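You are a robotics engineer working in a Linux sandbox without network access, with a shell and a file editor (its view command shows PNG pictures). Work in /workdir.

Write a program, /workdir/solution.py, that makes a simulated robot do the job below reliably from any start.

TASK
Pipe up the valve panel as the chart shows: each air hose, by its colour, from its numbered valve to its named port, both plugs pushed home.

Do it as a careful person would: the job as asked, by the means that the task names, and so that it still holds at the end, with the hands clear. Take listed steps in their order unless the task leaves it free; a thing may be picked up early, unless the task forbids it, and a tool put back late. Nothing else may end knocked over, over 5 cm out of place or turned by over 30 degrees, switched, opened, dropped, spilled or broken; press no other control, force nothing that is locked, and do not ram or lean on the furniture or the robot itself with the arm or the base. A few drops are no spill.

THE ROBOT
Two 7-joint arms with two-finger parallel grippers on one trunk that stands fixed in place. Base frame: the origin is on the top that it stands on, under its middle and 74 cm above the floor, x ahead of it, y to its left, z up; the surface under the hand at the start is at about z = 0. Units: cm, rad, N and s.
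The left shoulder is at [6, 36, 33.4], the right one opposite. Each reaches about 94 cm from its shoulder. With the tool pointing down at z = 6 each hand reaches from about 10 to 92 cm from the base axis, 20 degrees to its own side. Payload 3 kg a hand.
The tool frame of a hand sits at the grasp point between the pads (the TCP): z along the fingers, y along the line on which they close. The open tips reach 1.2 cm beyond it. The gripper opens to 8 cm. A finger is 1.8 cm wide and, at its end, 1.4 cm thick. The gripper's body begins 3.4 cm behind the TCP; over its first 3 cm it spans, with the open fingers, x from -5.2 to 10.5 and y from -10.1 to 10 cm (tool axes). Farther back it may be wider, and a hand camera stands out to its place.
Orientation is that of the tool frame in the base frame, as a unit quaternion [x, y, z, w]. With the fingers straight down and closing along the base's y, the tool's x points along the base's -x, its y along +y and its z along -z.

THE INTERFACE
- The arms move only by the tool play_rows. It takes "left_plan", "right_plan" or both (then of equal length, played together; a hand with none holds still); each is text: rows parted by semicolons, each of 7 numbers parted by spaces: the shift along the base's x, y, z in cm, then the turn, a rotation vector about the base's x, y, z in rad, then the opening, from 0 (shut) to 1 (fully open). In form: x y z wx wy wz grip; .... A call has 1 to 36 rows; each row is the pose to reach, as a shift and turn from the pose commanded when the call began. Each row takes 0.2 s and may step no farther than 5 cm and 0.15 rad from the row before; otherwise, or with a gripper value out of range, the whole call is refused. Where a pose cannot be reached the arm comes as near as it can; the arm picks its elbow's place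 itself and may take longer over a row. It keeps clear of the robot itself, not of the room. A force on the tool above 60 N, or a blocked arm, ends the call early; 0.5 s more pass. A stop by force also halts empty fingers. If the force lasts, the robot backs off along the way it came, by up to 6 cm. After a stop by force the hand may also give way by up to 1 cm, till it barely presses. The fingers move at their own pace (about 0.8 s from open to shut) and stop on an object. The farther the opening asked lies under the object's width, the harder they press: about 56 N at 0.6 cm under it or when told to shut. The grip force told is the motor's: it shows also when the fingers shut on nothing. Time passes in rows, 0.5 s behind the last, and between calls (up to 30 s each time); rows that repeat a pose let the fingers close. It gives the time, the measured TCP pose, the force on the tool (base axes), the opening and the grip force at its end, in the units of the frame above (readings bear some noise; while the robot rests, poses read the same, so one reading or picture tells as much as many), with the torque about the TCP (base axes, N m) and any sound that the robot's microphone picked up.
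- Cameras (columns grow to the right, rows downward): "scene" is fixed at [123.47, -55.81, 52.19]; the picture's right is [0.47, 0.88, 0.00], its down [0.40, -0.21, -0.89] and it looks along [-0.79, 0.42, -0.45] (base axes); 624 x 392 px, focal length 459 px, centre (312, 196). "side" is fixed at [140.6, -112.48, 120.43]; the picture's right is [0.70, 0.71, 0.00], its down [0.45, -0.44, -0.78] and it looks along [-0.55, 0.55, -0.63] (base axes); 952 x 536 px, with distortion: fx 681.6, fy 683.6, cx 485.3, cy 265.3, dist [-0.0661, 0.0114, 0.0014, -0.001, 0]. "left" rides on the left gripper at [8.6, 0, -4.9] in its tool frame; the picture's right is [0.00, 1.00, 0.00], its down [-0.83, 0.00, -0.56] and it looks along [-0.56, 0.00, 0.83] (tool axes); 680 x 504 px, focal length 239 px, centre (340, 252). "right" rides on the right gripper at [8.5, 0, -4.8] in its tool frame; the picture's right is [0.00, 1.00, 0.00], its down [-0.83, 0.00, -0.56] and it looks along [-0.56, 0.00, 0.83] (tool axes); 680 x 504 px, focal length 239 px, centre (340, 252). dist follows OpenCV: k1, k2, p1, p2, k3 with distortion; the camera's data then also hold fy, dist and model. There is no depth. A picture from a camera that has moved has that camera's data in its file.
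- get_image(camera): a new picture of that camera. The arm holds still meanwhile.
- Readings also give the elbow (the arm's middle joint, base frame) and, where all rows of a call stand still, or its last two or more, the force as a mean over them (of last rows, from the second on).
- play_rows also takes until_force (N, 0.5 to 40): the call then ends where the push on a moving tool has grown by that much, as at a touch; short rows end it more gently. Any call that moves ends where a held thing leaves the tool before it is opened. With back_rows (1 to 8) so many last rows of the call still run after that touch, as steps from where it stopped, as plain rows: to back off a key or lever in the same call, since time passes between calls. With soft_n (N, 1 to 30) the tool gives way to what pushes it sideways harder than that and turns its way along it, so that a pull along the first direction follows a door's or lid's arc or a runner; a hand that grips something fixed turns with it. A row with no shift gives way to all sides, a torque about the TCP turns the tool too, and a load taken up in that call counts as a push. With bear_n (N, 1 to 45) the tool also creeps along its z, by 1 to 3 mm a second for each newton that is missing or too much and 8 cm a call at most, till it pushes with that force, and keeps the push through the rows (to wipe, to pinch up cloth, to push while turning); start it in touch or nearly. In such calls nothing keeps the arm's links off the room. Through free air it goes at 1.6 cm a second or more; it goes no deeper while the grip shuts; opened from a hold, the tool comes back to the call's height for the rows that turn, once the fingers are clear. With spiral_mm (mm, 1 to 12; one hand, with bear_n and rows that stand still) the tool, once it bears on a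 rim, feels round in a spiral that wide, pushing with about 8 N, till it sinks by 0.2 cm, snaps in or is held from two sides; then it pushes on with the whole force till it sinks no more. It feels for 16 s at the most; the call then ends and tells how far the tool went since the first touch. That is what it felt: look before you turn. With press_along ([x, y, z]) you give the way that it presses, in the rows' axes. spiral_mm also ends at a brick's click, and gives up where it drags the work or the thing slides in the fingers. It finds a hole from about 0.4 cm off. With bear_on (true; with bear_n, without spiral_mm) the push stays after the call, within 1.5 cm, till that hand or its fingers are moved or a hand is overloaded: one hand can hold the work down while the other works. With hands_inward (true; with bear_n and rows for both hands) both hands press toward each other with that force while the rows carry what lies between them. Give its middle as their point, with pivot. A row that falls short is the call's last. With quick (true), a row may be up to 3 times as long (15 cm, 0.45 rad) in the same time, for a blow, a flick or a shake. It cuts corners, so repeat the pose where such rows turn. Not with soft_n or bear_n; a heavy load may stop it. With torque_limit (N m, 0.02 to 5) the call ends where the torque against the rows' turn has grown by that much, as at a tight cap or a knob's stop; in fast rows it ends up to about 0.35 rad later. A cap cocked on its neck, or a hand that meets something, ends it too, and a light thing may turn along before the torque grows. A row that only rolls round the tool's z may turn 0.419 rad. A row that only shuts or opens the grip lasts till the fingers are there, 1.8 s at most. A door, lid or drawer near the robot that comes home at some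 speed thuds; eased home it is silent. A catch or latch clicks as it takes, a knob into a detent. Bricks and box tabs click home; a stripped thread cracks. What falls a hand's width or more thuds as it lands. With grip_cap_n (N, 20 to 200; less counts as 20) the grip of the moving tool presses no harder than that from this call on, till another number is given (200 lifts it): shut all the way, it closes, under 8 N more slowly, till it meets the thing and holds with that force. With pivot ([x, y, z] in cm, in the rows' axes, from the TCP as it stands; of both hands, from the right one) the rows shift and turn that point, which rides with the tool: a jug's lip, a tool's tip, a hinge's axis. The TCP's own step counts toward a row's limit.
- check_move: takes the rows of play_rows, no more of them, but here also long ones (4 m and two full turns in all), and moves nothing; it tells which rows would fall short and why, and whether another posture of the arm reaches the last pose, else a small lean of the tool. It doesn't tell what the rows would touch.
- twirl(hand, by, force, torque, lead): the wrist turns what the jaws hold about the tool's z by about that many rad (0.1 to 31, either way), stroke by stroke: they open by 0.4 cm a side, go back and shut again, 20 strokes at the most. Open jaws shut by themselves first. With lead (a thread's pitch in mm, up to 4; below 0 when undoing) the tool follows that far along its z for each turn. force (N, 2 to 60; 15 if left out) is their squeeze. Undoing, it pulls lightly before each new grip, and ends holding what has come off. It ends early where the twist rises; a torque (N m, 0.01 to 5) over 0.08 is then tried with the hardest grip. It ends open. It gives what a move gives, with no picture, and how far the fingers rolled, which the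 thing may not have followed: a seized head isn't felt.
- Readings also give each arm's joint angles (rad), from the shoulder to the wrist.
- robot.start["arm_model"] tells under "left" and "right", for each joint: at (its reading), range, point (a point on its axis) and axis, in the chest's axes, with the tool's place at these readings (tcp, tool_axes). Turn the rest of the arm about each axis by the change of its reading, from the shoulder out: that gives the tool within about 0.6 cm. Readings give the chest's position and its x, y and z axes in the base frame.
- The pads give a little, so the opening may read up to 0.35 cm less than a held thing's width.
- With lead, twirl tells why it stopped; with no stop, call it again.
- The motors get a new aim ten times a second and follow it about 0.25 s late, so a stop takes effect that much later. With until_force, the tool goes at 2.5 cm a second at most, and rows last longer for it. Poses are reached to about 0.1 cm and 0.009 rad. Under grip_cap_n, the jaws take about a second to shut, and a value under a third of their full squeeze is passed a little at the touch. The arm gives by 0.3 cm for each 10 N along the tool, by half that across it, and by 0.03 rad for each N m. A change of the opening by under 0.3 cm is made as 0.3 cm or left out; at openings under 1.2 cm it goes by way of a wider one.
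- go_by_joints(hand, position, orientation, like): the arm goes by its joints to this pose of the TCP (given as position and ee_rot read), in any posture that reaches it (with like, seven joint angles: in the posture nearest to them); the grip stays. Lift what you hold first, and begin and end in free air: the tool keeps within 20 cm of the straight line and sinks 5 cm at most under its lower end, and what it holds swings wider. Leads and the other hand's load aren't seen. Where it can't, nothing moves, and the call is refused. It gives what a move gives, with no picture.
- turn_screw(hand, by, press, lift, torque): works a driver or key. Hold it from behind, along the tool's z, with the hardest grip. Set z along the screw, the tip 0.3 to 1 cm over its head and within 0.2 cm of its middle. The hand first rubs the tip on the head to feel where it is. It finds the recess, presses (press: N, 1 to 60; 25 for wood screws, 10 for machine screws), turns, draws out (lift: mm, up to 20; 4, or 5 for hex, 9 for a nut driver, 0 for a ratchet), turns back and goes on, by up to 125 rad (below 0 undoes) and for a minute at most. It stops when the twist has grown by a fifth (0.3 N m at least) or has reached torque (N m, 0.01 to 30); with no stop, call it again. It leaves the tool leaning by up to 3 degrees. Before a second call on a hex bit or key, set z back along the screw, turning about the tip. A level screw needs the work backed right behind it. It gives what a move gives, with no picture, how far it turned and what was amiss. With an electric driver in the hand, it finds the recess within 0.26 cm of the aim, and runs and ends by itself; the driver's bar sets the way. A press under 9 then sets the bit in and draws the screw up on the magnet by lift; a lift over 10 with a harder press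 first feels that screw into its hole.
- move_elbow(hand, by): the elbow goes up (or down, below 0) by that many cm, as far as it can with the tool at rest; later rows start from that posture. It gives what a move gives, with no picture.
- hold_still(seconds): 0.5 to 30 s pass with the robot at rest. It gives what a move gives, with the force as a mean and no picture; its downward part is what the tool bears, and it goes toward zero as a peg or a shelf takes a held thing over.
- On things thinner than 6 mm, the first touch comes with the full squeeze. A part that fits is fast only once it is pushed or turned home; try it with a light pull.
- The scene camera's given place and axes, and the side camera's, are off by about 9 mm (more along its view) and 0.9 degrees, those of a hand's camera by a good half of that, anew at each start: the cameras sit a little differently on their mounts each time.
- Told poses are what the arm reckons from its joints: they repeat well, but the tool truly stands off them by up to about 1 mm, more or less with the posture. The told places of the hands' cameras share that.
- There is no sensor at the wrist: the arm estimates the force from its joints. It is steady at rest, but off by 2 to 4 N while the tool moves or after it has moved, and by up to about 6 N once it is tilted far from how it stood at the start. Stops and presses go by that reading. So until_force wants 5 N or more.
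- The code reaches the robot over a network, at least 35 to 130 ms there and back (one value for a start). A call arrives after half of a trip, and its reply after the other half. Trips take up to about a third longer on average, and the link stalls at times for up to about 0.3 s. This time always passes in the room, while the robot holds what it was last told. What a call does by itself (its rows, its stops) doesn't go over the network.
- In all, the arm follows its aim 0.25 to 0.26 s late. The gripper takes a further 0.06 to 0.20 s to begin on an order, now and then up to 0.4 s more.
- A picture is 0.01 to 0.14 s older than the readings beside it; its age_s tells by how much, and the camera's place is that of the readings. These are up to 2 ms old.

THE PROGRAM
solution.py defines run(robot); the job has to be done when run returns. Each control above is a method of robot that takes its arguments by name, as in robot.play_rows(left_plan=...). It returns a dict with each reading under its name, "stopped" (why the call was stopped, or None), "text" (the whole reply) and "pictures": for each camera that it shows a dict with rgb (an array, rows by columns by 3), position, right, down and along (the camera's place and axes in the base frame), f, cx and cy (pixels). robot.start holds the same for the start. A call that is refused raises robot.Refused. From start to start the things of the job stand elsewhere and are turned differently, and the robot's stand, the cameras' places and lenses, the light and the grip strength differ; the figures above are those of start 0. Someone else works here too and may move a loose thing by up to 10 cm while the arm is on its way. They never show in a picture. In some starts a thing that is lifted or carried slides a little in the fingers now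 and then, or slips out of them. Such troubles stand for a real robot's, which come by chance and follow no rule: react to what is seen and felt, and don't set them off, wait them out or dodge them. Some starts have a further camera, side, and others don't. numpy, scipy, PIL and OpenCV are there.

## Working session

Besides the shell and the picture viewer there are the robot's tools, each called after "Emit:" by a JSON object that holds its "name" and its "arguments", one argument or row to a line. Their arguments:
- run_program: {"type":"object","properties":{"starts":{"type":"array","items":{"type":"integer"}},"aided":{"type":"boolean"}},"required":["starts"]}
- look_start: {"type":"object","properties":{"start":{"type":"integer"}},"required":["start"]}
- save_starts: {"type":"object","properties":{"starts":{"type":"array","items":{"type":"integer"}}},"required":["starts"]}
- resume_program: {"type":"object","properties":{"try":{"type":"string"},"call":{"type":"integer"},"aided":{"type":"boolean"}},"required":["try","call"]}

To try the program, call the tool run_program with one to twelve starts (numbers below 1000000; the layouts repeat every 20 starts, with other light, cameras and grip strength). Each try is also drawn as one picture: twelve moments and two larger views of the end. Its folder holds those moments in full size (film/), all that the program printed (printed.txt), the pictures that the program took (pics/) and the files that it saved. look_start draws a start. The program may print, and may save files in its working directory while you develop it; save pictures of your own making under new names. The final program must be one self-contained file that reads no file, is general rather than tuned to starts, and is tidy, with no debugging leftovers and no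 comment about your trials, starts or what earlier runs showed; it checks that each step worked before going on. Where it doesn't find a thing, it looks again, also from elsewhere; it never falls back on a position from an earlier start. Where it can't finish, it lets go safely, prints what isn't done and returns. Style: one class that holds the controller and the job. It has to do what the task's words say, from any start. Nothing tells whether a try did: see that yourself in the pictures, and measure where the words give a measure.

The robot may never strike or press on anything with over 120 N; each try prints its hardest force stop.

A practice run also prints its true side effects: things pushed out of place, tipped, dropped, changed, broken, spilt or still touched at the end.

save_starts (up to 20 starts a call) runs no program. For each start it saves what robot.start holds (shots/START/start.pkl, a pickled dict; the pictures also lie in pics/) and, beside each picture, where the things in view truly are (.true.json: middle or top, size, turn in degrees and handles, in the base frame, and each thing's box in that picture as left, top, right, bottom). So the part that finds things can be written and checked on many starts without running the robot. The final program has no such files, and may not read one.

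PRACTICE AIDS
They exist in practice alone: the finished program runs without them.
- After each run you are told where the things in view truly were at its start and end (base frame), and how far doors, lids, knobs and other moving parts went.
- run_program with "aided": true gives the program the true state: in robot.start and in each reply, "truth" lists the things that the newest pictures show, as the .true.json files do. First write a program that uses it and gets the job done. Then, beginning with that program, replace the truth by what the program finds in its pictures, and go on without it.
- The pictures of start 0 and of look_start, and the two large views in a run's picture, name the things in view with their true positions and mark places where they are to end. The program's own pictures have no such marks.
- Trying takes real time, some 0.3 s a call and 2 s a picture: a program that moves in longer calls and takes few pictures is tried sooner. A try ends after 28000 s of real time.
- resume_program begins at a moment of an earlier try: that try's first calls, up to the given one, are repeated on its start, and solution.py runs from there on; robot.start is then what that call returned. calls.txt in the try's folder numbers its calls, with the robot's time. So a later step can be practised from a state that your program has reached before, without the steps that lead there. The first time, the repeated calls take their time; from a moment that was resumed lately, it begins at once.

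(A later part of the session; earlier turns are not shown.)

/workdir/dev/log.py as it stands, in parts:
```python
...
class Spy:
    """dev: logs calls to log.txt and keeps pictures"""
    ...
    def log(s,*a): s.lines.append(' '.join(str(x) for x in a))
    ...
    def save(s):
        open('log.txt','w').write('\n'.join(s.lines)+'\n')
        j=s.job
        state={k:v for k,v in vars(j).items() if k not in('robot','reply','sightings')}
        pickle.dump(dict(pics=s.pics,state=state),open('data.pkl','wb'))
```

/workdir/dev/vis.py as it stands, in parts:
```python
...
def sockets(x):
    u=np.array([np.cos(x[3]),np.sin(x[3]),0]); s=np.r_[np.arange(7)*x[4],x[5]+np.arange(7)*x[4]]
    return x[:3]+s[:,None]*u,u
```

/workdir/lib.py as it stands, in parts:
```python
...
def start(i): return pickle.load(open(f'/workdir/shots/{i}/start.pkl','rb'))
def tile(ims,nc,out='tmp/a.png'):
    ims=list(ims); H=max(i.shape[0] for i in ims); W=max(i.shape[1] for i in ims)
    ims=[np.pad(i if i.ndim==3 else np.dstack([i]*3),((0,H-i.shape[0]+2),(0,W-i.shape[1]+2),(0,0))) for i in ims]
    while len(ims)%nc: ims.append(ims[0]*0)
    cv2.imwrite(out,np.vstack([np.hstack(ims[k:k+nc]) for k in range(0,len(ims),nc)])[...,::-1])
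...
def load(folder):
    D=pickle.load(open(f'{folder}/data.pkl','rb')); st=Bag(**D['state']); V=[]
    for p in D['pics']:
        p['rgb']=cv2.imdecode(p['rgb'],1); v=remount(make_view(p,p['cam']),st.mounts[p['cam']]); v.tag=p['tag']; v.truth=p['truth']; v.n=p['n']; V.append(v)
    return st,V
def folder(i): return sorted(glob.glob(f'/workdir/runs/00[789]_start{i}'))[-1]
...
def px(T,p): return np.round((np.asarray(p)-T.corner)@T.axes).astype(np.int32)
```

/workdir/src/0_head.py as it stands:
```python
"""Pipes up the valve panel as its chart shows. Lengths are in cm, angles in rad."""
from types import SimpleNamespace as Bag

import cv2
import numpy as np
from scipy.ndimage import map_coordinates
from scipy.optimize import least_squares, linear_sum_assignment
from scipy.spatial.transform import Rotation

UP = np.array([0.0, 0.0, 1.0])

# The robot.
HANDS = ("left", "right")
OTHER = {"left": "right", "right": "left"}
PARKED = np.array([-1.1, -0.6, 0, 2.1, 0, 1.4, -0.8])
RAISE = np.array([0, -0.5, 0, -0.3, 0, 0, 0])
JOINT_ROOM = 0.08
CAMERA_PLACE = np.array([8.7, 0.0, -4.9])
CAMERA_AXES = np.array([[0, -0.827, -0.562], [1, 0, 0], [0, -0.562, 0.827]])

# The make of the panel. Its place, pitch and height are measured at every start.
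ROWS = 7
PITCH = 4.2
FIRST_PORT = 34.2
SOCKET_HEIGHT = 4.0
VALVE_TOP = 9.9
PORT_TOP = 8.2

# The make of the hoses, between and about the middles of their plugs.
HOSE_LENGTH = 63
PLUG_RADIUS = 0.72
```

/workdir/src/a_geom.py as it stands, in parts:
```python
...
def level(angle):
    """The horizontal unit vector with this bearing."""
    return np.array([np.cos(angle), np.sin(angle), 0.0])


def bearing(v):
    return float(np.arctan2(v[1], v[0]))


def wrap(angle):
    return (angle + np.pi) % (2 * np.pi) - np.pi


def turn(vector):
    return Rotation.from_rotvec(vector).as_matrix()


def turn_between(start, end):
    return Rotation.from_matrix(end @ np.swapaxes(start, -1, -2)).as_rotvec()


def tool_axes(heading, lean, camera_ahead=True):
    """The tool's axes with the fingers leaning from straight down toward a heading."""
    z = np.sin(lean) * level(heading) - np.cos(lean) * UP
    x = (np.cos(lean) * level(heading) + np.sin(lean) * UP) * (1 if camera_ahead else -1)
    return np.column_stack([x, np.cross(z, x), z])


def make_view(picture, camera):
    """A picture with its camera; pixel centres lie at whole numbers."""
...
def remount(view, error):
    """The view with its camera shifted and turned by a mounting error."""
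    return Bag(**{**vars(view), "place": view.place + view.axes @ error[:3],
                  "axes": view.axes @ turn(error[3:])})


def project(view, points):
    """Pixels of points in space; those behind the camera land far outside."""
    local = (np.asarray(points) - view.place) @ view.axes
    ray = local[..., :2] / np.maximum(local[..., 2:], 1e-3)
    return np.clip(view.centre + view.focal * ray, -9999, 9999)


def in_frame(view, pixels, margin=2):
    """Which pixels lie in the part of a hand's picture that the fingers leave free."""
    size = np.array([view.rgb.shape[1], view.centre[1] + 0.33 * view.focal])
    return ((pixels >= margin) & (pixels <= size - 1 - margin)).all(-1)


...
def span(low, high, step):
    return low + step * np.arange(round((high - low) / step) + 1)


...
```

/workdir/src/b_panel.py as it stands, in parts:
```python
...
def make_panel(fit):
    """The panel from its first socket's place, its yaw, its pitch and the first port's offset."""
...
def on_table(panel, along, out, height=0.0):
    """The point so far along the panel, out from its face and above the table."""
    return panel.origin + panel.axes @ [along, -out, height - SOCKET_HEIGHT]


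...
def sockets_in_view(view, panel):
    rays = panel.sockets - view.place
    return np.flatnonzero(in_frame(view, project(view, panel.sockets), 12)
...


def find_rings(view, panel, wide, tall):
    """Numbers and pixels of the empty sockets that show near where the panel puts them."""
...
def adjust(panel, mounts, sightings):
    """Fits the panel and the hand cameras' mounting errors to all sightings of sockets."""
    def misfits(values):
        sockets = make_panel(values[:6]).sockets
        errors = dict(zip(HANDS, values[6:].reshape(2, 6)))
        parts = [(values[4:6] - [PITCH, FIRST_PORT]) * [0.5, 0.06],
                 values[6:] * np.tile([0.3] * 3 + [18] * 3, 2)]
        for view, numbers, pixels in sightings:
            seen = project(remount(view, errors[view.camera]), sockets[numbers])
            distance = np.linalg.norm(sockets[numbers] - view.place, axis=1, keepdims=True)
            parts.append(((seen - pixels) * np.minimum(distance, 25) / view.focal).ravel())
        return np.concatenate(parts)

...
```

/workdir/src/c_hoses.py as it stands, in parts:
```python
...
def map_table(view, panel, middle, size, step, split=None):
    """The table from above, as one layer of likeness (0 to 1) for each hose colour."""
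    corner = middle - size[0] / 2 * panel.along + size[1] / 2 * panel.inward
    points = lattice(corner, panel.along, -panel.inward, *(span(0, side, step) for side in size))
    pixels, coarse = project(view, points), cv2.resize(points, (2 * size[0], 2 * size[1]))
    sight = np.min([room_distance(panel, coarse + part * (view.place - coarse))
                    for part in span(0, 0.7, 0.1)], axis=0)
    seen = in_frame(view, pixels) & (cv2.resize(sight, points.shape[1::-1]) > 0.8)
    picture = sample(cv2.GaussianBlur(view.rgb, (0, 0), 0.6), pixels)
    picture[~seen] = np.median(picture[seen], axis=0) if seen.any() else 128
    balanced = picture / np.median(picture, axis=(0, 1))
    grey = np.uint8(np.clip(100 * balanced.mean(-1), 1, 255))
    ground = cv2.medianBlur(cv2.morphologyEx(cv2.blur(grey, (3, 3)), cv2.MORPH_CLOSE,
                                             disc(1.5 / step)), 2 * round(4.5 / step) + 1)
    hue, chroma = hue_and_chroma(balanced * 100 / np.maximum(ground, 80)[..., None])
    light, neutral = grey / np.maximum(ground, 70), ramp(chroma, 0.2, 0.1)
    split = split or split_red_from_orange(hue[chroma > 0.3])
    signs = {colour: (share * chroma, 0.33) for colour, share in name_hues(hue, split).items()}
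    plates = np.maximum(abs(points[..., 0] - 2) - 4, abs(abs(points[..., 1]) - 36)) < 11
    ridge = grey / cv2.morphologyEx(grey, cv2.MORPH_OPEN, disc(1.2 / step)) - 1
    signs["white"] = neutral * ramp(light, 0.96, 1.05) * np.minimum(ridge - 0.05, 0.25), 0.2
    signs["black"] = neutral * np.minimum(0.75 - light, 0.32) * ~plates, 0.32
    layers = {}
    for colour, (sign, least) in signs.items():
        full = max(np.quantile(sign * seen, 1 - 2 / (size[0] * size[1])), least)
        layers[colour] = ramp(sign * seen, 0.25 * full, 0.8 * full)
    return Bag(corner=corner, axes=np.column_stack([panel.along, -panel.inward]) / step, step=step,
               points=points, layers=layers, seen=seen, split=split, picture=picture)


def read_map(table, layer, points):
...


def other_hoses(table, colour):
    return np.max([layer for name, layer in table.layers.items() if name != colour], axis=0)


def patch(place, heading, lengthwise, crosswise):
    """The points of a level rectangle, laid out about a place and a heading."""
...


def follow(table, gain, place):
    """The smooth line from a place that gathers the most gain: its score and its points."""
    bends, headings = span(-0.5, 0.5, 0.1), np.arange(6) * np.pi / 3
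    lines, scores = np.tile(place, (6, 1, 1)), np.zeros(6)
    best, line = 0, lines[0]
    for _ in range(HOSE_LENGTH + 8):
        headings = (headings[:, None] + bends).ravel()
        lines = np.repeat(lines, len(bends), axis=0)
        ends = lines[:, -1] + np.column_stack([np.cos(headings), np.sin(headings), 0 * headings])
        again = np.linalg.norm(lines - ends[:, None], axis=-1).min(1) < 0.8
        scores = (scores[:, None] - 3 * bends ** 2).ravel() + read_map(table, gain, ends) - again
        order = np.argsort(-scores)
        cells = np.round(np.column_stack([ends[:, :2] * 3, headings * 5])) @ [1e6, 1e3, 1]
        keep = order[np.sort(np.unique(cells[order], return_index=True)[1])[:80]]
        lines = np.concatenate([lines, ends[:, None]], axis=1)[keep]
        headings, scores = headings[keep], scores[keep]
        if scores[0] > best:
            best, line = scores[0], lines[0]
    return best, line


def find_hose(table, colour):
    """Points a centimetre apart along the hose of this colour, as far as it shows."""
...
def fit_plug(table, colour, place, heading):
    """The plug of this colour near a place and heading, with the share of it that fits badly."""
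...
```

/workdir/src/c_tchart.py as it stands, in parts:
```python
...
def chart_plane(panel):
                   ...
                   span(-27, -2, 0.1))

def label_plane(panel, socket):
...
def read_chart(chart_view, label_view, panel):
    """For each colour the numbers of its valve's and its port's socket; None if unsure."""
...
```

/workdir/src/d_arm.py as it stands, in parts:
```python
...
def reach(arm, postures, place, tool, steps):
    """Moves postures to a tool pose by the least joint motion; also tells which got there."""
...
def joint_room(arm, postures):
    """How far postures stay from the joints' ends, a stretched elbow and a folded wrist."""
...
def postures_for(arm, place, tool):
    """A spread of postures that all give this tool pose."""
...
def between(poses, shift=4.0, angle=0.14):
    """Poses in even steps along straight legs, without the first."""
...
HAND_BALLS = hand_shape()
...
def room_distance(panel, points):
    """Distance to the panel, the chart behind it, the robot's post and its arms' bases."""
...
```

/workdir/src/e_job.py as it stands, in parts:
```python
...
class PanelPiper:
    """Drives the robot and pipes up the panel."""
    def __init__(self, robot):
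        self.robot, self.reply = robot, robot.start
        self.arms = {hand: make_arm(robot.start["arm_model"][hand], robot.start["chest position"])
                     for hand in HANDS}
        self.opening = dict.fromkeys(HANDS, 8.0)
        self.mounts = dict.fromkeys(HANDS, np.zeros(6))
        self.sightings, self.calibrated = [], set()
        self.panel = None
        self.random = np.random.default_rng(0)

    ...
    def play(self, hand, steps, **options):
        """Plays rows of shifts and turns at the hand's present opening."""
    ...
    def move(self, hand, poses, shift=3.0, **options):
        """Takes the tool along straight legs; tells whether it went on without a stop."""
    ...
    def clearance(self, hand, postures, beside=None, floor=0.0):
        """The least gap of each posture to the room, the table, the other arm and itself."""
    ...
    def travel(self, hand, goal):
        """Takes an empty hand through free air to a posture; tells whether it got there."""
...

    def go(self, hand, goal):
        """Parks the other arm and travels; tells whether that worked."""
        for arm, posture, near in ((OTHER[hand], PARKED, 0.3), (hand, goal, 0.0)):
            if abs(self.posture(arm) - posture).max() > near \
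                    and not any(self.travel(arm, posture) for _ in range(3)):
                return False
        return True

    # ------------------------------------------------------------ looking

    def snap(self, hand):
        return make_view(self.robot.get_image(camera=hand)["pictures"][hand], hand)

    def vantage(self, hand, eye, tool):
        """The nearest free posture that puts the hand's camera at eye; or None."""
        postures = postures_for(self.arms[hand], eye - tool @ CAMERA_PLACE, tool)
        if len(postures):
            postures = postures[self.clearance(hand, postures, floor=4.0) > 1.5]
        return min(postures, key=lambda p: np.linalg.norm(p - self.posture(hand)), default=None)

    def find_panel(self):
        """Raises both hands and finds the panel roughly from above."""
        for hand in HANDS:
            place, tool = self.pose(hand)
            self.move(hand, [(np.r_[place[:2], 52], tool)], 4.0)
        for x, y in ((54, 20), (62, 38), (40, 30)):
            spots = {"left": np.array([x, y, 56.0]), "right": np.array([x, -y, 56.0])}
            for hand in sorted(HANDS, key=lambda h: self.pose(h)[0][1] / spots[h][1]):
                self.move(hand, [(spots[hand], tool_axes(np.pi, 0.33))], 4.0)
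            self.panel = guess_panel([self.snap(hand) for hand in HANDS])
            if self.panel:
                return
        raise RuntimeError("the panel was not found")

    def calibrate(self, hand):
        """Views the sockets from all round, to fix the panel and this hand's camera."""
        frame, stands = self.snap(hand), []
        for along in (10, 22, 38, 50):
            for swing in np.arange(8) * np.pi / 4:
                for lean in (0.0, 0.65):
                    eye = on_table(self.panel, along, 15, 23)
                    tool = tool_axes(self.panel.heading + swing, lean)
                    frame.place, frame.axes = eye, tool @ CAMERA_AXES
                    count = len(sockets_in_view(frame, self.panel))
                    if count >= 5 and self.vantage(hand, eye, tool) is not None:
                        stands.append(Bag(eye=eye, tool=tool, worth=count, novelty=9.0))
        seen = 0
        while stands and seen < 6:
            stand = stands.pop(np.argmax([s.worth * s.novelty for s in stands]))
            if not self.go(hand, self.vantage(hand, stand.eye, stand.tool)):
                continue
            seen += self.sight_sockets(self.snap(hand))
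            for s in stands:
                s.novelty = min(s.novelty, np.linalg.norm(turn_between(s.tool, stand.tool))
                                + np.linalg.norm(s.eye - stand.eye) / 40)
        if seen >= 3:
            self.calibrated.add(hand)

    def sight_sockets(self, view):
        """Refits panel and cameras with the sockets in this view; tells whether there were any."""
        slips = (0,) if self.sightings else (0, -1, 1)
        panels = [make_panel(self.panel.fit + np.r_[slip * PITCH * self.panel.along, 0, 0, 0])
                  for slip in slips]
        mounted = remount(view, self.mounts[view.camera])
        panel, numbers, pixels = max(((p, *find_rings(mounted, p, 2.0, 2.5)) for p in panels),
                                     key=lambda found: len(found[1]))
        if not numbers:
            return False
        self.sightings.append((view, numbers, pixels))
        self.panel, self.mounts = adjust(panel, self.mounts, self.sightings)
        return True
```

```bash
cd /workdir && python3 - <<'E'
s=open('src/c_hoses.py').read()
s=s.replace('np.minimum(0.75 - light, 0.32) * ~plates, 0.32','np.minimum(0.7 - light, 0.34) * ~plates, 0.34')
s=s.replace('''def follow(table''','''def crowding(table, colour, place, heading, long, wide):
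    """The area (cm2) that other hoses cover in a rectangle with these half sides."""
    points = patch(place, heading, span(-long, long, 0.2), span(-wide, wide, 0.2))
    return 0.04 * (read_map(table, table.others[colour], points) > 0.6).sum()


def follow(table''').replace('''def other_hoses(table, colour):
    return np.max([layer for name, layer in table.layers.items() if name != colour], axis=0)


''','').replace('other_hoses(table, colour)','table.others[colour]').replace('''    return Bag(corner=corner''','''    others = {colour: np.max([layers[name] for name in layers if name != colour], axis=0)
              for colour in layers}
    return Bag(corner=corner''').replace('layers=layers, seen','layers=layers, others=others, seen')
open('src/c_hoses.py','w').write(s)
s=open('src/b_panel.py').read()
s=s.replace('np.tile([0.3] * 3 + [18] * 3, 2)','np.tile([0.2, 0.2, 0.1, 15, 15, 15], 2)')
open('src/b_panel.py','w').write(s)
s=open('src/0_head.py').read()
s=s.replace('PLUG_RADIUS = 0.72\n','''PLUG_RADIUS = 0.72
PLUG_TIP = 2.2
STEM = 1.5

# How a plug is held: the TCP's place behind its middle; the fingers' lean, with the camera ahead
# of the plug or behind it.
GRIP_BACK = 1.0
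PLUG_GRIPS = ((0.32, True), (0.5, True), (0.38, False), (0.22, False))
''')
open('src/0_head.py','w').write(s)
s=open('src/d_arm.py').read()
s+='''def hand_gap(panel, place, tool):
    """The gap between the hand alone and the room or the table."""
    balls = place + HAND_BALLS[:, :3] @ tool.T
    return (np.minimum(room_distance(panel, balls), balls[:, 2] - panel.table)
            - HAND_BALLS[:, 3]).min()


def fingers_drop(tool):
    """How far the fingers' lowest corner lies under the TCP."""
    return 0.9 * abs(tool[2, 0]) - 1.2 * tool[2, 2]


def standing(panel, place, tool):
    """The pose over a place in which the fingers just clear the table."""
    return np.r_[place[:2], panel.table + fingers_drop(tool) + 0.1], tool


def raised(pose, height):
    return pose[0] + height * UP, pose[1]


def hovering(pose):
    """The pose from which the hand's camera has a close look at where it is to grip."""
    place, tool = pose
    return place + 9 * UP - 7 * max(tool[2, 0], 0) * level(bearing(tool[:, 0])), tool


def plug_route(panel, plug, socket, grip):
    """The poses that take a plug from the table into a socket."""
    pick = standing(panel, plug.place - GRIP_BACK * level(plug.heading),
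                    tool_axes(plug.heading, *grip))
    tool = tool_axes(panel.heading, *grip)
    mouth = (panel.sockets[socket] - (GRIP_BACK + PLUG_TIP) * panel.inward
             + (pick[0][2] - panel.table - PLUG_RADIUS) * UP)
    carry = [raised(pick, 2), (pick[0] + 9.5 * UP - 2 * level(plug.heading), pick[1]),
             (mouth - 4 * panel.inward + 6.5 * UP, tool),
             (mouth - 1.3 * panel.inward + 3 * UP, tool), (mouth - 1.2 * panel.inward, tool)]
    seat = (mouth + STEM * panel.inward, tool)
    leave = (seat[0] + 9 * UP - 5 * panel.inward, tool)
    return Bag(pick=pick, carry=carry, mouth=(mouth, tool), leave=leave,
               poses=[hovering(pick), raised(pick, 2), pick, *carry, seat, leave])


'''
open('src/d_arm.py','w').write(s)

s=open('src/e_job.py').read()
s=s.replace('''        self.sightings, self.calibrated = [], set()
        self.panel = None
''','''        self.frame = make_view(robot.start["pictures"]["left"], "left")
        self.socket_views, self.hands = [], []
        self.panel = self.chart = self.table = None
        self.seated, self.setbacks = set(), np.zeros(2 * ROWS)
''')
a=s.index('    def go(self'); b=s.index('    # ------------------------------------------------------------ looking')
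s=s[:a]+'''    def go(self, hand, goal):
        """Parks the other arm and travels; tells whether that worked."""
        self.hands.sort(key=lambda name: name != hand)
        for arm, posture, near in ((OTHER[hand], PARKED, 0.3), (hand, goal, 0.03)):
            if abs(self.posture(arm) - posture).max() > near \\
                    and not any(self.travel(arm, posture) for _ in range(3)):
                return False
        return True

    def plan(self, hand, poses, starts=None):
        """The best posture from which the tool can follow these poses, and its cost; or None."""
        arm, least = self.arms[hand], JOINT_ROOM if starts is None else 0.01
        if min(hand_gap(self.panel, *pose) for pose in poses) < 0.1:
            return None
        postures = starts = postures_for(arm, *poses[0]) if starts is None else starts
        rooms = np.full(len(starts), 0.5)
        for place, tool in between(poses, 5.0, 0.25):
            if len(starts):
                postures, there = reach(arm, postures, place, tool, 3)
                rooms = np.minimum(rooms, joint_room(arm, postures))
                keep = there & (rooms > least) & (self.clearance(hand, postures) > 0.1)
                starts, postures, rooms = starts[keep], postures[keep], rooms[keep]
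        if not len(starts):
            return None
        costs = (0.15 * np.linalg.norm(starts - self.posture(hand), axis=1) + 0.25 / rooms
                 + 0.5 * (hand != self.hands[0]))
        return Bag(hand=hand, posture=starts[costs.argmin()], cost=costs.min())

    def set_fingers(self, hand, opening):
        """Opens or shuts the fingers and gives the width that they reach."""
        self.opening[hand] = opening
        self.play(hand, np.zeros((4, 6)))
        return self.reply[f"{hand}_grip_width"]

    def touch_down(self, hand, pose):
        """Lowers the fingers till they touch; gives their height over the table there."""
        if not self.move(hand, [raised(pose, 2)], 2.0):
            return np.inf
        self.move(hand, [raised(pose, -0.9)], 0.15, until_force=7)
        place, tool = self.pose(hand)
        self.move(hand, [(np.r_[pose[0][:2], place[2] + 0.1], pose[1])])
        return place[2] - fingers_drop(tool) - self.panel.table

    def let_go(self, hand):
        """Opens the fingers a little and draws the hand up."""
        self.set_fingers(hand, max(self.reply[f"{hand}_grip_width"] + 0.9, 2.3)
                         if self.opening[hand] == 0 else self.opening[hand])
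        place, tool = self.pose(hand)
        self.move(hand, [(place + 2 * UP - 0.5 * tool[:, 2], tool),
                         (np.r_[(place - 6 * tool[:, 2])[:2], self.panel.table + 13], tool)], 2.0)

'''+s[b:]
a=s.index('    def calibrate(self')
s=s[:a]+'''    def calibrate(self, hand):
        """Views the sockets from all round, to fix the panel and this hand's camera."""
        stands = []
        for along, swing, lean in product((10, 22, 38, 50), np.arange(8) * np.pi / 4, (0.0, 0.65)):
            eye = on_table(self.panel, along, 15, 23)
            tool = tool_axes(self.panel.heading + swing, lean)
            count = len(sockets_in_view(self.view_from(eye, tool), self.panel))
            if count >= 5:
                stands.append(Bag(eye=eye, tool=tool, worth=count, novelty=9.0))
        seen = 0
        while stands and seen < 6:
            stand = stands.pop(np.argmax([s.worth * s.novelty for s in stands]))
            posture = self.vantage(hand, stand.eye, stand.tool)
            if posture is None or not self.go(hand, posture):
                continue
            seen += self.sight_sockets(self.snap(hand), first=not seen)
            for s in stands:
                s.novelty = min(s.novelty, np.linalg.norm(turn_between(s.tool, stand.tool))
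                                + np.linalg.norm(s.eye - stand.eye) / 40)
        if seen >= 3:
            self.hands.insert(0, hand)

    def sight_sockets(self, view, first):
        """Refits panel and cameras with the sockets in this view; tells whether there were any."""
        def sighting(view, slip=0.0):
            panel = make_panel(self.panel.fit + np.r_[slip * PITCH * self.panel.along, 0, 0, 0])
            return view, *find_rings(remount(view, self.mounts[view.camera]), panel, 1.7, 3.0)

        newest = max((sighting(view, slip) for slip in ((0, -0.5, 0.5, -1, 1) if first else (0,))),
                     key=lambda found: len(found[1]))
        if len(newest[1]) < 3:
            return False
        sightings = [found for found in map(sighting, self.socket_views) if found[1]]
        self.panel, self.mounts = adjust(self.panel, self.mounts, [*sightings, newest])
        self.socket_views.append(view)
        return True

    def study_chart(self):
        """Reads the chart and the ports' labels."""
        labels = np.array([label_plane(self.panel, socket) for socket in self.panel.sockets[ROWS:]])
        for along, out, up in ((0, 0, 0), (-8, 3, 4), (8, 2, 2), (-16, 6, 9), (0, 10, 14)):
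            sheet = self.look_at(chart_plane(self.panel)[::50, ::40],
                                 on_table(self.panel, 34 + along, 4 + out, 36 + up))
            ports = self.look_at(labels[:, ::23, ::41],
                                 on_table(self.panel, 44 + along, 15 + out, 22 + up))
            self.chart = sheet and ports and read_chart(sheet, ports, self.panel)
            if self.chart:
                return
        raise RuntimeError("the chart could not be read")

    def survey(self, spot):
        """Looks over the table from a spot and lists the hoses' loose ends."""
        along, out, height = spot
        corners = [on_table(self.panel, along + side * height, out + edge * height)
                   for side in (-1, 1) for edge in (-0.48, 0.45)]
        view = self.look_at(corners, on_table(self.panel, *spot))
        if view is None:
            return []
        self.table = map_table(view, self.panel, on_table(self.panel, 30, 22, 0.6), (130, 64), 0.15)
        return [end for colour in self.chart for end in self.loose_ends(colour)]

    def loose_ends(self, colour):
        """This hose's unplugged ends, each with its socket and the hose's line from it on."""
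        wanted = [socket for socket in self.chart[colour] if socket not in self.seated]
        line = find_hose(self.table, colour) if wanted else []
        if len(line) < 12:
            return []
        anchor = None
        if len(wanted) == 2:
            lines = sorted([line, line[::-1]], key=lambda way: way[0] @ self.panel.along)
        else:
            anchor = self.panel.sockets[sum(self.chart[colour]) - wanted[0]] - 2 * self.panel.inward
            nearest = np.linalg.norm(line - anchor, axis=1).argmin()
            lines = [line if 2 * nearest > len(line) else line[::-1]]
        return [Bag(colour=colour, socket=socket, line=way, anchor=anchor,
                    plug=fit_plug(self.table, colour, way[0], bearing(way[0] - way[3])))
                for socket, way in zip(wanted, lines)]

    def close_look(self, hand, place, height):
        view = remount(self.snap(hand), self.mounts[hand])
        middle = np.r_[place[:2], self.panel.table + height]
        return map_table(view, self.panel, middle, (26, 26), 0.08, self.table.split)

    # ------------------------------------------------------------ plugging in

    def plan_plugging(self, plug, socket):
        """The best arm, grip and posture to take this plug straight to its socket; or None."""
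        plans = []
        for rank, grip in enumerate(PLUG_GRIPS):
            for hand in self.hands:
                plan = self.plan(hand, plug_route(self.panel, plug, socket, grip).poses)
                if plan:
                    plan.grip, plan.cost = grip, plan.cost + 0.5 * rank
                    plans.append(plan)
        return min(plans, key=lambda plan: plan.cost, default=None)

    def plug_in(self, end, plan):
        """Picks up a plug and pushes it home; tells whether it sits."""
        hand = plan.hand
        if not self.go(hand, plan.posture):
            return False
        table = self.close_look(hand, end.plug.place, PLUG_RADIUS)
        plug = fit_plug(table, end.colour, end.plug.place, end.plug.heading)
        route = plug_route(self.panel, plug, end.socket, plan.grip)
        self.note("close", plug.place - end.plug.place, plug.doubt, hemmed_in(table, plug), plug=plug, table=table)
        if plug.doubt > 0.4 or hemmed_in(table, plug) \\
                or not self.plan(hand, [self.pose(hand), *route.poses[1:]], self.posture(hand)[None]):
            return False
        self.opening[hand] = 2.4
        height = self.touch_down(hand, route.pick)
        self.note("touch", height)
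        if height > 0.35 or not 1.2 < self.set_fingers(hand, 0) < 1.75:
            self.let_go(hand)
            return False
        self.note("held", hand=hand, colour=end.colour)
        seated = self.carry(hand, route.carry, end) and self.insert(hand, *route.mouth)
        if not seated and self.reply[f"{hand}_grip_width"] > 0.25:
            self.carry(hand, route.carry[::-1], end)
            self.touch_down(hand, route.pick)
        self.let_go(hand)
        return seated

    def carry(self, hand, poses, end):
        """Carries a hose's end, feeling for a taut hose; tells whether it arrived in the grip."""
        guard = {} if end.anchor is None else {"until_force": 16}
        arrived = self.move(hand, poses, 2.0, **guard) and self.reply[f"{hand}_grip_width"] > 0.25
        self.note("carried", arrived, hand=hand, colour=end.colour)
        return arrived

    def insert(self, hand, mouth, tool):
        """Feels the plug into its socket and pushes till it snaps; tells whether it did."""
        inward, still = self.panel.inward, np.zeros((5, 6))
        for lift in (0, 0.45, -0.45):
            self.move(hand, [(mouth + lift * UP - 0.5 * inward, tool)], 0.5)
            self.note("mouth", hand=hand)
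            for options in ({"bear_n": 12, "spiral_mm": 5}, {"bear_n": 26}, {"bear_n": 36},
                            {"bear_n": 45}):
                self.play(hand, still, press_along=inward.tolist(), **options)
                depth = (self.pose(hand)[0] - mouth) @ inward
                self.note("push", options["bear_n"], (self.pose(hand)[0] - mouth) @ self.panel.axes, "heard: snap" in self.reply["text"], hand=hand)
                if "heard: snap" in self.reply["text"]:
                    self.relax(hand)
                    return True
                if depth < 0.35:
                    break
            self.relax(hand)
            self.move(hand, [(self.pose(hand)[0] - (depth + 1) * inward, tool)], 0.3)
        return False

    def relax(self, hand):
        """Eases off the push against the panel."""
        for _ in range(6):
            push = -np.dot(self.reply[f"{hand}_contact_force"], self.panel.inward)
            if push < 5:
                return
            self.play(hand, [np.r_[-0.014 * push * self.panel.inward, 0, 0, 0]])

    # ------------------------------------------------------------ laying a plug free

    def holds(self, end):
        """Ways to take hold of a hose near a loose end, the most promising first."""
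        free, holds = len(end.line) - (6 if end.anchor is None else 18), []
        for back in (0, 5, 7, 9, 12, 15, 19, 23, 28, 34, 41, 49, 57):
            if back > free or back == 0 and end.plug.doubt > 0.5:
                continue
            place, heading, width = end.plug.place, end.plug.heading, 2.4
            if back:
                place, width = end.line[back], 1.5
                heading = bearing(end.line[back - 2] - end.line[back + 2])
            for skew in (0, 0.4, -0.4, 0.8, -0.8) + ((1.15, -1.15) if back else ()):
                opening = (width + 1.8 * np.sin(abs(skew))) / np.cos(skew)
                crowd = crowding(self.table, end.colour, place, heading + skew, 1.4, opening / 2 + 1.6)
                for lean, ahead in product((0, 0.35, -0.35, 0.7, -0.7), (True, False)):
                    pose = standing(self.panel, place - 0.4 * level(heading),
                                    tool_axes(heading + skew, lean, ahead))
                    cost = (0.25 * back + 2 * abs(skew) + abs(lean)
                            + (crowd > 0.1) * (12 if back or skew or lean else 2.5)
                            + 2 * self.setbacks[end.socket] * self.random.random())
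                    if hand_gap(self.panel, *pose) > 0.5:
                        holds.append(Bag(back=back, place=place, heading=heading, skew=skew,
                                         opening=opening, pose=pose, cost=cost))
        return sorted(holds, key=lambda hold: hold.cost)

    def awkwardness(self, colour, place, heading):
        """How badly a plug at this place would lie for being picked up."""
        pose = standing(self.panel, place, tool_axes(heading, 0))
        along, depth, _ = (place - self.panel.origin) @ self.panel.axes
        return (1.5 * max(0, 13.5 - room_distance(self.panel, pose[0]))
                + 0.5 * max(0, place[0] - 72) + 0.3 * max(0, 20 - place[0])
                + 0.2 * max(0, abs(along - 30) - 38) + 0.3 * max(0, depth + 12)
                + min(crowding(self.table, colour, place, heading, 3.0, 3.2), 3)
                + 0.3 * min(crowding(self.table, colour, place, heading, 4.0, 5.0), 6))

    def lay_downs(self, end, hold):
        """Poses in which to put a held hose down, those that free its plug best first."""
        stiff, options = np.exp(-(hold.back / 14) ** 2), []
        chord = np.linalg.norm(end.plug.place - hold.place)
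        for far, way, swing in product((4, 7, 10, 14, 19), np.arange(16) * np.pi / 8, (0, 0.5, -0.5)):
            step = far * level(hold.heading + way)
            target, tail = hold.place + step, end.plug.place - hold.place - (1 - stiff) * step
            if end.anchor is not None and np.linalg.norm(target - end.anchor) > max(
                    HOSE_LENGTH - hold.back - 9, np.linalg.norm(hold.place - end.anchor)):
                continue
            plug = target + tail * min(1, chord / (np.linalg.norm(tail) + 1e-6))
            cost = (self.awkwardness(end.colour, plug, end.plug.heading + stiff * swing)
                    + (1 - stiff) * self.awkwardness(end.colour, target, hold.heading + swing)
                    + far * (0.1 - 0.05 * stiff * np.cos(way))
                    + 2 * abs(swing - 0.03 * far * np.sin(way) * stiff)
                    + self.setbacks[end.socket] * self.random.random())
            options.append((cost, (hold.pose[0] + step,
                                   turn((swing - hold.skew) * UP) @ hold.pose[1])))
        return [pose for _, pose in sorted(options, key=lambda option: option[0])]

    def plan_shift(self, end):
        """An arm, a hold and a place that lay this end's plug free; or None."""
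        for hold in self.holds(end)[:120]:
            approach = [hovering(hold.pose), raised(hold.pose, 2), hold.pose]
            hands = [hand for hand in self.hands if self.plan(hand, approach)]
            for pose, hand in product(self.lay_downs(end, hold)[:5] if hands else (), hands):
                plan = self.plan(hand, [*approach, raised(hold.pose, 6), raised(pose, 6), pose,
                                        raised(pose, 11)])
                if plan:
                    plan.hold, plan.lay_down = hold, pose
                    return plan
        return None

    def shift(self, end, plan):
        """Takes a hose by its plug or farther along and lays it elsewhere; tells if it did."""
        hand, hold = plan.hand, plan.hold
        if not self.go(hand, plan.posture):
            return False
        table = self.close_look(hand, hold.place, 0.35 if hold.back else PLUG_RADIUS)
        if hold.back:
            place = centre_on_hose(table, end.colour, hold.place, hold.heading)
        else:
            plug = fit_plug(table, end.colour, hold.place, hold.heading)
            place = plug.place if plug.doubt < 0.5 else None
        self.note("close", None if place is None else place - hold.place, table=table)
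        if place is None:
            return False
        pose = standing(self.panel, hold.pose[0] + place - hold.place, hold.pose[1])
        if hand_gap(self.panel, *pose) < 0.1:
            return False
        self.opening[hand] = hold.opening
        height = self.touch_down(hand, pose)
        held = height < 1.3 and 0.25 < self.set_fingers(hand, 0) < (1.4 if hold.back else 1.9)
        self.note("touch", height, self.reply[f"{hand}_grip_width"])
        moved = held and self.carry(hand, [raised(pose, 6), raised(plan.lay_down, 6)], end)
        if moved:
            self.touch_down(hand, plan.lay_down)
        self.let_go(hand)
        return moved

    # ------------------------------------------------------------ the whole

    def urgency(self, end):
        """Ends near the sockets come first, before other hoses are laid over them."""
        along, depth, _ = (end.plug.place - self.panel.origin) @ self.panel.axes
        return (-depth + 0.7 * max(0, abs(along - 30) - 32) - 8 * (end.anchor is not None)
                + 7 * hemmed_in(self.table, end.plug) + 15 * (end.plug.doubt > 0.5)
                + 5 * self.setbacks[end.socket])

    def work_on(self, end):
        """Plugs an end in or lays it free for that; tells whether there was a way to try."""
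        ready = end.plug.doubt < 0.5 and not hemmed_in(self.table, end.plug) \\
            and self.setbacks[end.socket] % 2 == 0
        plan = ready and self.plan_plugging(end.plug, end.socket)
        self.note("WORK", end.colour, end.socket, (end.plug.place - self.panel.origin) @ self.panel.axes, wrap(end.plug.heading - self.panel.heading), end.plug.doubt, len(end.line), ready, plan and (plan.hand, plan.grip, plan.cost), end=end)
        if plan:
            if self.plug_in(end, plan):
                self.seated.add(end.socket)
            else:
                self.setbacks[end.socket] += 1
            return True
        plan = self.plan_shift(end)
        self.note("shift", plan and (plan.hand, plan.hold.back, plan.hold.skew, plan.hold.pose[1][2, 0], plan.hold.cost, (plan.lay_down[0] - plan.hold.pose[0]) @ self.panel.axes))
        if plan and self.shift(end, plan):
            self.setbacks[end.socket] += self.setbacks[end.socket] % 2
        else:
            self.setbacks[end.socket] += 1
        return bool(plan)

    def pipe_up(self):
        self.find_panel()
        for hand in HANDS:
            self.calibrate(hand)
        self.study_chart()
        spot = 0
        for _ in range(ROUNDS):
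            ends = sorted(self.survey(SURVEY_SPOTS[spot % len(SURVEY_SPOTS)]), key=self.urgency)
            if not any(self.work_on(end) for end in ends):
                spot += 1
            if len(self.seated) == 2 * ROWS:
                return

    def note(self, *args, **more):
        pass

'''
s=s.replace('''    def find_panel(self):''','''    def view_from(self, eye, tool):
        return Bag(**{**vars(self.frame), "place": eye, "axes": tool @ CAMERA_AXES})

    def look_at(self, points, eye):
        """A view from eye that takes in these points, by whichever hand gets there; or None."""
        tools = [tool_axes(self.panel.heading + swing, lean) for lean in (0.36, 0, -0.4, 0.7)
                 for swing in (0, 0.3, -0.3, np.pi, np.pi + 0.3, np.pi - 0.3)]
        tools = [tool for tool in tools
                 if in_frame(self.frame, project(self.view_from(eye, tool), points), 12).all()]
        for hand in list(self.hands):
            postures = [self.vantage(hand, eye, tool) for tool in tools]
            nearest = min((p for p in postures if p is not None), default=None,
                          key=lambda p: np.linalg.norm(p - self.posture(hand)))
            if nearest is not None and self.go(hand, nearest):
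                return remount(self.snap(hand), self.mounts[hand])
        return None

    def find_panel(self):''')
open('src/e_job.py','w').write(s)
s=open('src/c_hoses.py').read()
s=s.replace('''def follow(table''','''def hemmed_in(table, plug):
    """Whether another hose lies where the fingers have to stand beside this plug."""
    middle = plug.place - GRIP_BACK * level(plug.heading)
    return crowding(table, plug.colour, middle, plug.heading, 1.2, 2.6) > 0.15


def centre_on_hose(table, colour, place, heading):
    """The middle of the hose that passes near a place; None if there is none."""
    points = patch(place, heading, span(-0.8, 0.8, 0.2), span(-1.5, 1.5, 0.05))
    profile = np.convolve(read_map(table, table.layers[colour], points).mean(1),
                          np.hanning(17) / 8, "same")
    return points[profile.argmax()].mean(0) if profile.max() > 0.3 else None


def follow(table''')
open('src/c_hoses.py','w').write(s)
s=open('src/0_head.py').read()
s=s.replace('from types','from itertools import product\nfrom types')
s=s.rstrip('\n')+'''

# Where the camera stands to look over the table: along the panel, out from it, up.
SURVEY_SPOTS = ((30, 20, 42), (30, 25, 50), (14, 16, 40), (46, 16, 40))
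ROUNDS = 70


'''
open('src/0_head.py','w').write(s)
E
cat >> dev/log.py <<'E'
def fmt(x):
    if isinstance(x,(float,np.floating)): return '%.2f'%x
    if isinstance(x,(tuple,list)): return '('+' '.join(fmt(y) for y in x)+')'
    return str(x)
def _note(self,*a,**k):
    spy=self.robot; out=[fmt(x) for x in a]
    if 'colour' in k: spy.colour=k['colour']
    if 'plug' in k: spy.colour=k['plug'].colour
    tr=[x for x in (spy.truth or []) if x['name']==str(vars(spy).get('colour'))+' hose plug']
    if 'hand' in k and tr:
        p,R=self.pose(k['hand']); x=min(tr,key=lambda x:np.linalg.norm(x['centre']-p)); h=bearing(R[:,2]); d=x['centre']-p
        out+=['inhand',fmt((d@level(h),d@level(h+np.pi/2),d[2])),'tilt',str(x.get('tilt'))]
    if 'plug' in k and tr:
        p=k['plug']; d=min((p.place-x['centre'] for x in tr),key=np.linalg.norm); out+=['err',fmt((d@level(p.heading),d@level(p.heading+np.pi/2),d[2]))]
    if 'end' in k or 'table' in k:
        T=k.get('table') or self.table; im=T.picture.copy(); px=lambda p:np.round((np.asarray(p)-T.corner)@T.axes).astype(np.int32)
        p=k['end'].plug if 'end' in k else k.get('plug')
        if 'end' in k: cv2.polylines(im,[px(k['end'].line)],False,(255,0,255))
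        if p: cv2.polylines(im,[px(patch(p.place,p.heading,np.array([-2.2,2.2]),np.array([-1.2,1.2])).reshape(4,3)[[0,1,3,2]])],True,(0,255,255))
        cv2.imwrite('%s_%03d.jpg'%('s' if 'end' in k else 'c',spy.n),im[...,::-1])
    spy.log('#' if a[0].isupper() else '#   ',spy.n,*out)
PanelPiper.note=_note
E
cat > dev/full.py <<'E'
def run(robot):
    spy=Spy(robot); j=spy.job=PanelPiper(spy); t=time.process_time()
    try:
        j.pipe_up()
    finally:
        print('seated',len(j.seated),'setbacks',j.setbacks.astype(int),'rounds',sum('WORK' in l for l in spy.lines),'cpu',round(time.process_time()-t)); spy.save()
E
sed -i 's/read_chart.info = .*//' src/c_tchart.py; python3 - <<'E'
s=open('/workdir/src/c_tchart.py').read().replace('            \n','');open('/workdir/src/c_tchart.py','w').write(s)
E
cat >> lib.py <<'E'
def job(i,f=None):
    st,V=load(f or folder(i)); j=PanelPiper(Bag(start=start(i%20))); j.panel=st.panel; j.mounts=st.mounts; j.hands=['right','left']
    j.chart={'blue':(0,9),'red':(1,7),'yellow':(2,8),'green':(3,11),'black':(4,10),'white':(5,13),'orange':(6,12)}
    return j,V
E
cat > tmp/t3.py <<'E'
exec(open('lib.py').read())
for i in map(int,sys.argv[1:]):
    j,V=job(i); P=j.panel; v=[v for v in V if v.tag.startswith('run')][0]
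    j.table=map_table(v,P,on_table(P,30,22,.6),(130,64),.15); out=[]; t=time.time()
    for e in sorted([e for c in j.chart for e in j.loose_ends(c)],key=j.urgency):
        u,d,_=(e.plug.place-P.origin)@P.axes; pl=j.plan_plugging(e.plug,e.socket); s='%s(%d,%d)'%(e.colour[:3],u,-d)+'*'*int(hemmed_in(j.table,e.plug))
        if pl: s+=pl.hand[0]+str(PLUG_GRIPS.index(pl.grip))
        else:
            p=j.plan_shift(e); s+='-' if not p else 'S%d/%.1f'%(p.hold.back,p.hold.skew)
        out.append(s)
    print(i,round(time.time()-t),' '.join(out),flush=True)
E
python3 tmp/t3.py 0 1 2 3 4 5 6 7 8 9 > tmp/o1 & python3 tmp/t3.py 10 11 12 13 14 16 17 18 19; wait; cat tmp/o1
```

```text
10 6 yel(52,9)S5/-0.8 yel(-8,5)S0/0.0 blu(-2,15)l0 bla(6,9)*S0/-0.8 ora(7,11)*r0 whi(56,19)r0 gre(7,21)r0 bla(67,11)*r0 blu(61,15)*r0 red(-8,20)l0 ora(70,13)*l0 whi(-3,29)S0/0.0 gre(66,30)l0 red(52,34)S5/0.0
11 5 yel(51,2)S5/0.8 yel(-10,1)S57/0.8 bla(0,4)*S34/0.0 ora(-5,9)r3 blu(46,11)*l0 whi(57,19)r2 bla(62,12)*r2 ora(56,13)*r2 gre(63,14)*r2 whi(-3,24)l0 gre(1,19)*l0 blu(-12,20)S5/-0.4 red(62,28)r0 red(0,33)l2
12 6 yel(67,2)S0/0.0 yel(4,6)S5/0.8 bla(0,7)r0 ora(-2,12)r0 ora(60,5)*S12/0.4 bla(56,9)*S0/0.0 blu(57,16)l2 red(-10,11)r0 whi(60,19)S9/0.0 blu(2,15)*r0 gre(74,15)S0/0.0 whi(-2,24)S0/0.4 red(49,29)l2 gre(13,23)*r0
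13 5 bla(64,4)S0/0.0 yel(1,6)r0 bla(1,2)*S57/-0.8 ora(1,13)r0 blu(-9,10)r2 gre(53,17)l0 blu(50,11)*r0 yel(61,13)*l1 whi(4,21)r0 gre(-9,18)r0 ora(64,15)*r3 red(0,24)r0 whi(66,29)S0/0.0 red(55,32)*S28/0.0
14 5 bla(-9,1)S0/0.0 yel(3,8)S0/0.8 ora(70,3)r3 bla(53,3)*S7/1.1 ora(6,4)*S57/0.0 yel(66,12)r0 blu(-6,14)r0 whi(5,21)l0 gre(0,15)*r0 blu(54,16)*l0 red(52,24)S0/0.0 red(-8,21)r0 whi(69,20)r0 gre(63,19)*r3
16 6 ora(4,2)*S15/-1.1 yel(9,10)r0 blu(0,12)r0 bla(-11,5)r2 yel(69,8)r0 bla(52,7)*S28/0.8 ora(67,5)*S5/0.0 whi(62,19)S0/0.0 gre(52,14)*l0 blu(59,16)*r0 red(5,25)r0 whi(-1,20)*r0 gre(-7,25)S5/0.0 red(68,25)S0/0.0
17 6 bla(51,1)S28/1.1 yel(-2,9)S0/0.4 bla(-11,4)r2 yel(60,6)*S0/0.8 ora(61,8)*S0/-0.4 red(-9,15)r0 blu(8,14)*r0 ora(-1,15)*l0 gre(2,22)r0 blu(71,20)r2 whi(1,28)S0/-0.4 gre(65,20)*r3 red(52,29)S5/-0.4 whi(65,22)*r0
18 6 bla(58,2)S23/1.1 bla(-3,1)S0/0.0 yel(4,8)S0/0.8 ora(-3,12)r1 blu(72,9)l0 ora(59,11)*l0 yel(67,14)l0 gre(-6,18)r1 whi(11,23)r0 blu(9,16)*S9/0.0 gre(57,17)*r0 red(4,20)*r0 whi(74,20)S0/-0.8 red(66,29)S5/0.0
19 6 yel(-5,2)S5/-1.1 yel(54,6)S0/0.4 bla(6,2)*S23/-0.8 ora(65,7)S0/0.4 ora(3,10)r0 blu(-10,7)S5/0.0 bla(68,5)*S7/-1.1 gre(66,18)r2 blu(48,16)*l0 whi(65,24)r2 gre(3,19)*l0 whi(4,22)*l0 red(53,31)r0 red(-7,23)*S5/-0.4
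0 6 bla(60,2)S0/0.8 bla(0,4)S0/-0.8 yel(49,2)*S5/1.1 yel(-13,4)S7/-0.4 blu(64,13)r0 gre(57,17)r2 ora(50,17)r2 blu(6,12)*l0 ora(-11,15)r2 whi(60,21)r2 red(55,26)r0 red(-8,25)S0/0.4 gre(-3,23)*l0 whi(0,33)l2
1 6 yel(54,4)S15/-1.1 ora(8,6)S9/1.1 ora(71,0)S0/0.0 yel(-9,2)r3 bla(0,8)S0/-0.4 blu(68,5)r0 bla(62,7)*S0/0.0 red(66,13)l0 gre(0,18)r0 blu(5,15)*r0 whi(-1,24)r2 gre(59,18)*S23/-0.4 whi(59,21)*S23/0.0 red(6,30)S0/0.0
2 7 yel(6,3)S5/-1.1 ora(62,4)S0/-0.4 ora(0,6)*S0/-0.8 bla(56,7)*S0/-0.8 gre(0,17)r0 yel(69,12)l0 gre(61,17)r0 bla(-5,8)*S0/0.0 whi(4,20)S5/0.0 blu(52,20)r0 blu(-9,8)*l0 whi(63,21)l0 red(51,30)S0/-0.8 red(-11,25)l0
3 10 bla(58,3)S23/-1.1 blu(71,1)r2 bla(2,10)S0/0.0 ora(64,10)S0/-0.4 ora(3,12)r0 yel(-13,5)r2 gre(-8,13)r0 yel(49,12)*r0 whi(64,19)S7/-0.8 red(47,24)l0 gre(52,17)*l0 blu(12,18)*r0 whi(0,20)*r0 red(-14,22)S0/0.4
4 7 blu(7,3)S5/-1.1 yel(-11,0)S12/-0.8 bla(64,5)S0/0.0 yel(48,1)*S7/1.1 bla(2,9)*S23/0.4 blu(71,10)l1 gre(-8,13)S0/0.0 ora(57,11)*r0 ora(0,14)*r0 whi(70,16)r0 whi(7,22)r0 gre(54,20)*r0 red(8,27)r0 red(71,23)r0
5 5 bla(54,1)S5/0.8 yel(6,5)S0/-0.8 bla(-5,4)S9/1.1 yel(68,8)r2 ora(9,12)*l0 whi(0,22)l0 blu(-8,18)l0 blu(55,15)*r0 ora(72,15)r2 gre(1,16)*l0 whi(61,18)*r1 gre(64,16)*r2 red(10,19)*l0 red(66,25)*r0
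6 6 whi(53,3)S5/0.8 yel(-15,0)S5/0.0 bla(66,6)S7/-0.8 bla(2,4)*S5/-1.1 gre(68,10)r2 whi(-9,10)r2 ora(-3,15)l0 yel(47,9)*S0/0.4 gre(10,17)l0 ora(59,11)*r2 blu(0,18)l0 blu(60,22)r0 red(-8,20)l0 red(48,25)r0
7 7 bla(0,5)S5/1.1 yel(-12,0)S0/0.0 blu(69,4)S0/0.0 yel(49,10)S5/-0.4 ora(-1,11)l0 ora(61,13)r2 bla(64,5)*S34/1.1 gre(-5,16)r0 whi(2,20)l0 whi(66,17)S0/0.0 blu(9,14)*r0 gre(57,15)*r3 red(46,27)S9/0.0 red(-12,22)S0/0.4
8 6 blu(-8,0)S0/0.0 bla(0,5)S0/0.4 bla(63,5)S0/-0.4 blu(54,2)*S34/-1.1 yel(2,10)S0/0.0 yel(59,12)l2 ora(62,19)S0/0.0 ora(0,13)*r0 gre(-1,15)*r0 whi(50,23)S0/-0.4 red(-1,25)S5/-0.4 whi(-12,20)r1 gre(56,21)*S12/0.0 red(58,38)S7/0.0
9 7 bla(61,4)S0/-0.4 yel(-8,4)r3 bla(-1,3)*S34/1.1 ora(-10,0)*S0/0.0 ora(51,7)*S15/-0.4 yel(52,9)*S34/-0.4 gre(8,17)r0 whi(-2,18)r0 blu(48,12)*l0 gre(72,13)r0 blu(-8,18)r2 red(56,24)l0 whi(59,30)S7/-1.1 red(-5,31)r2
```

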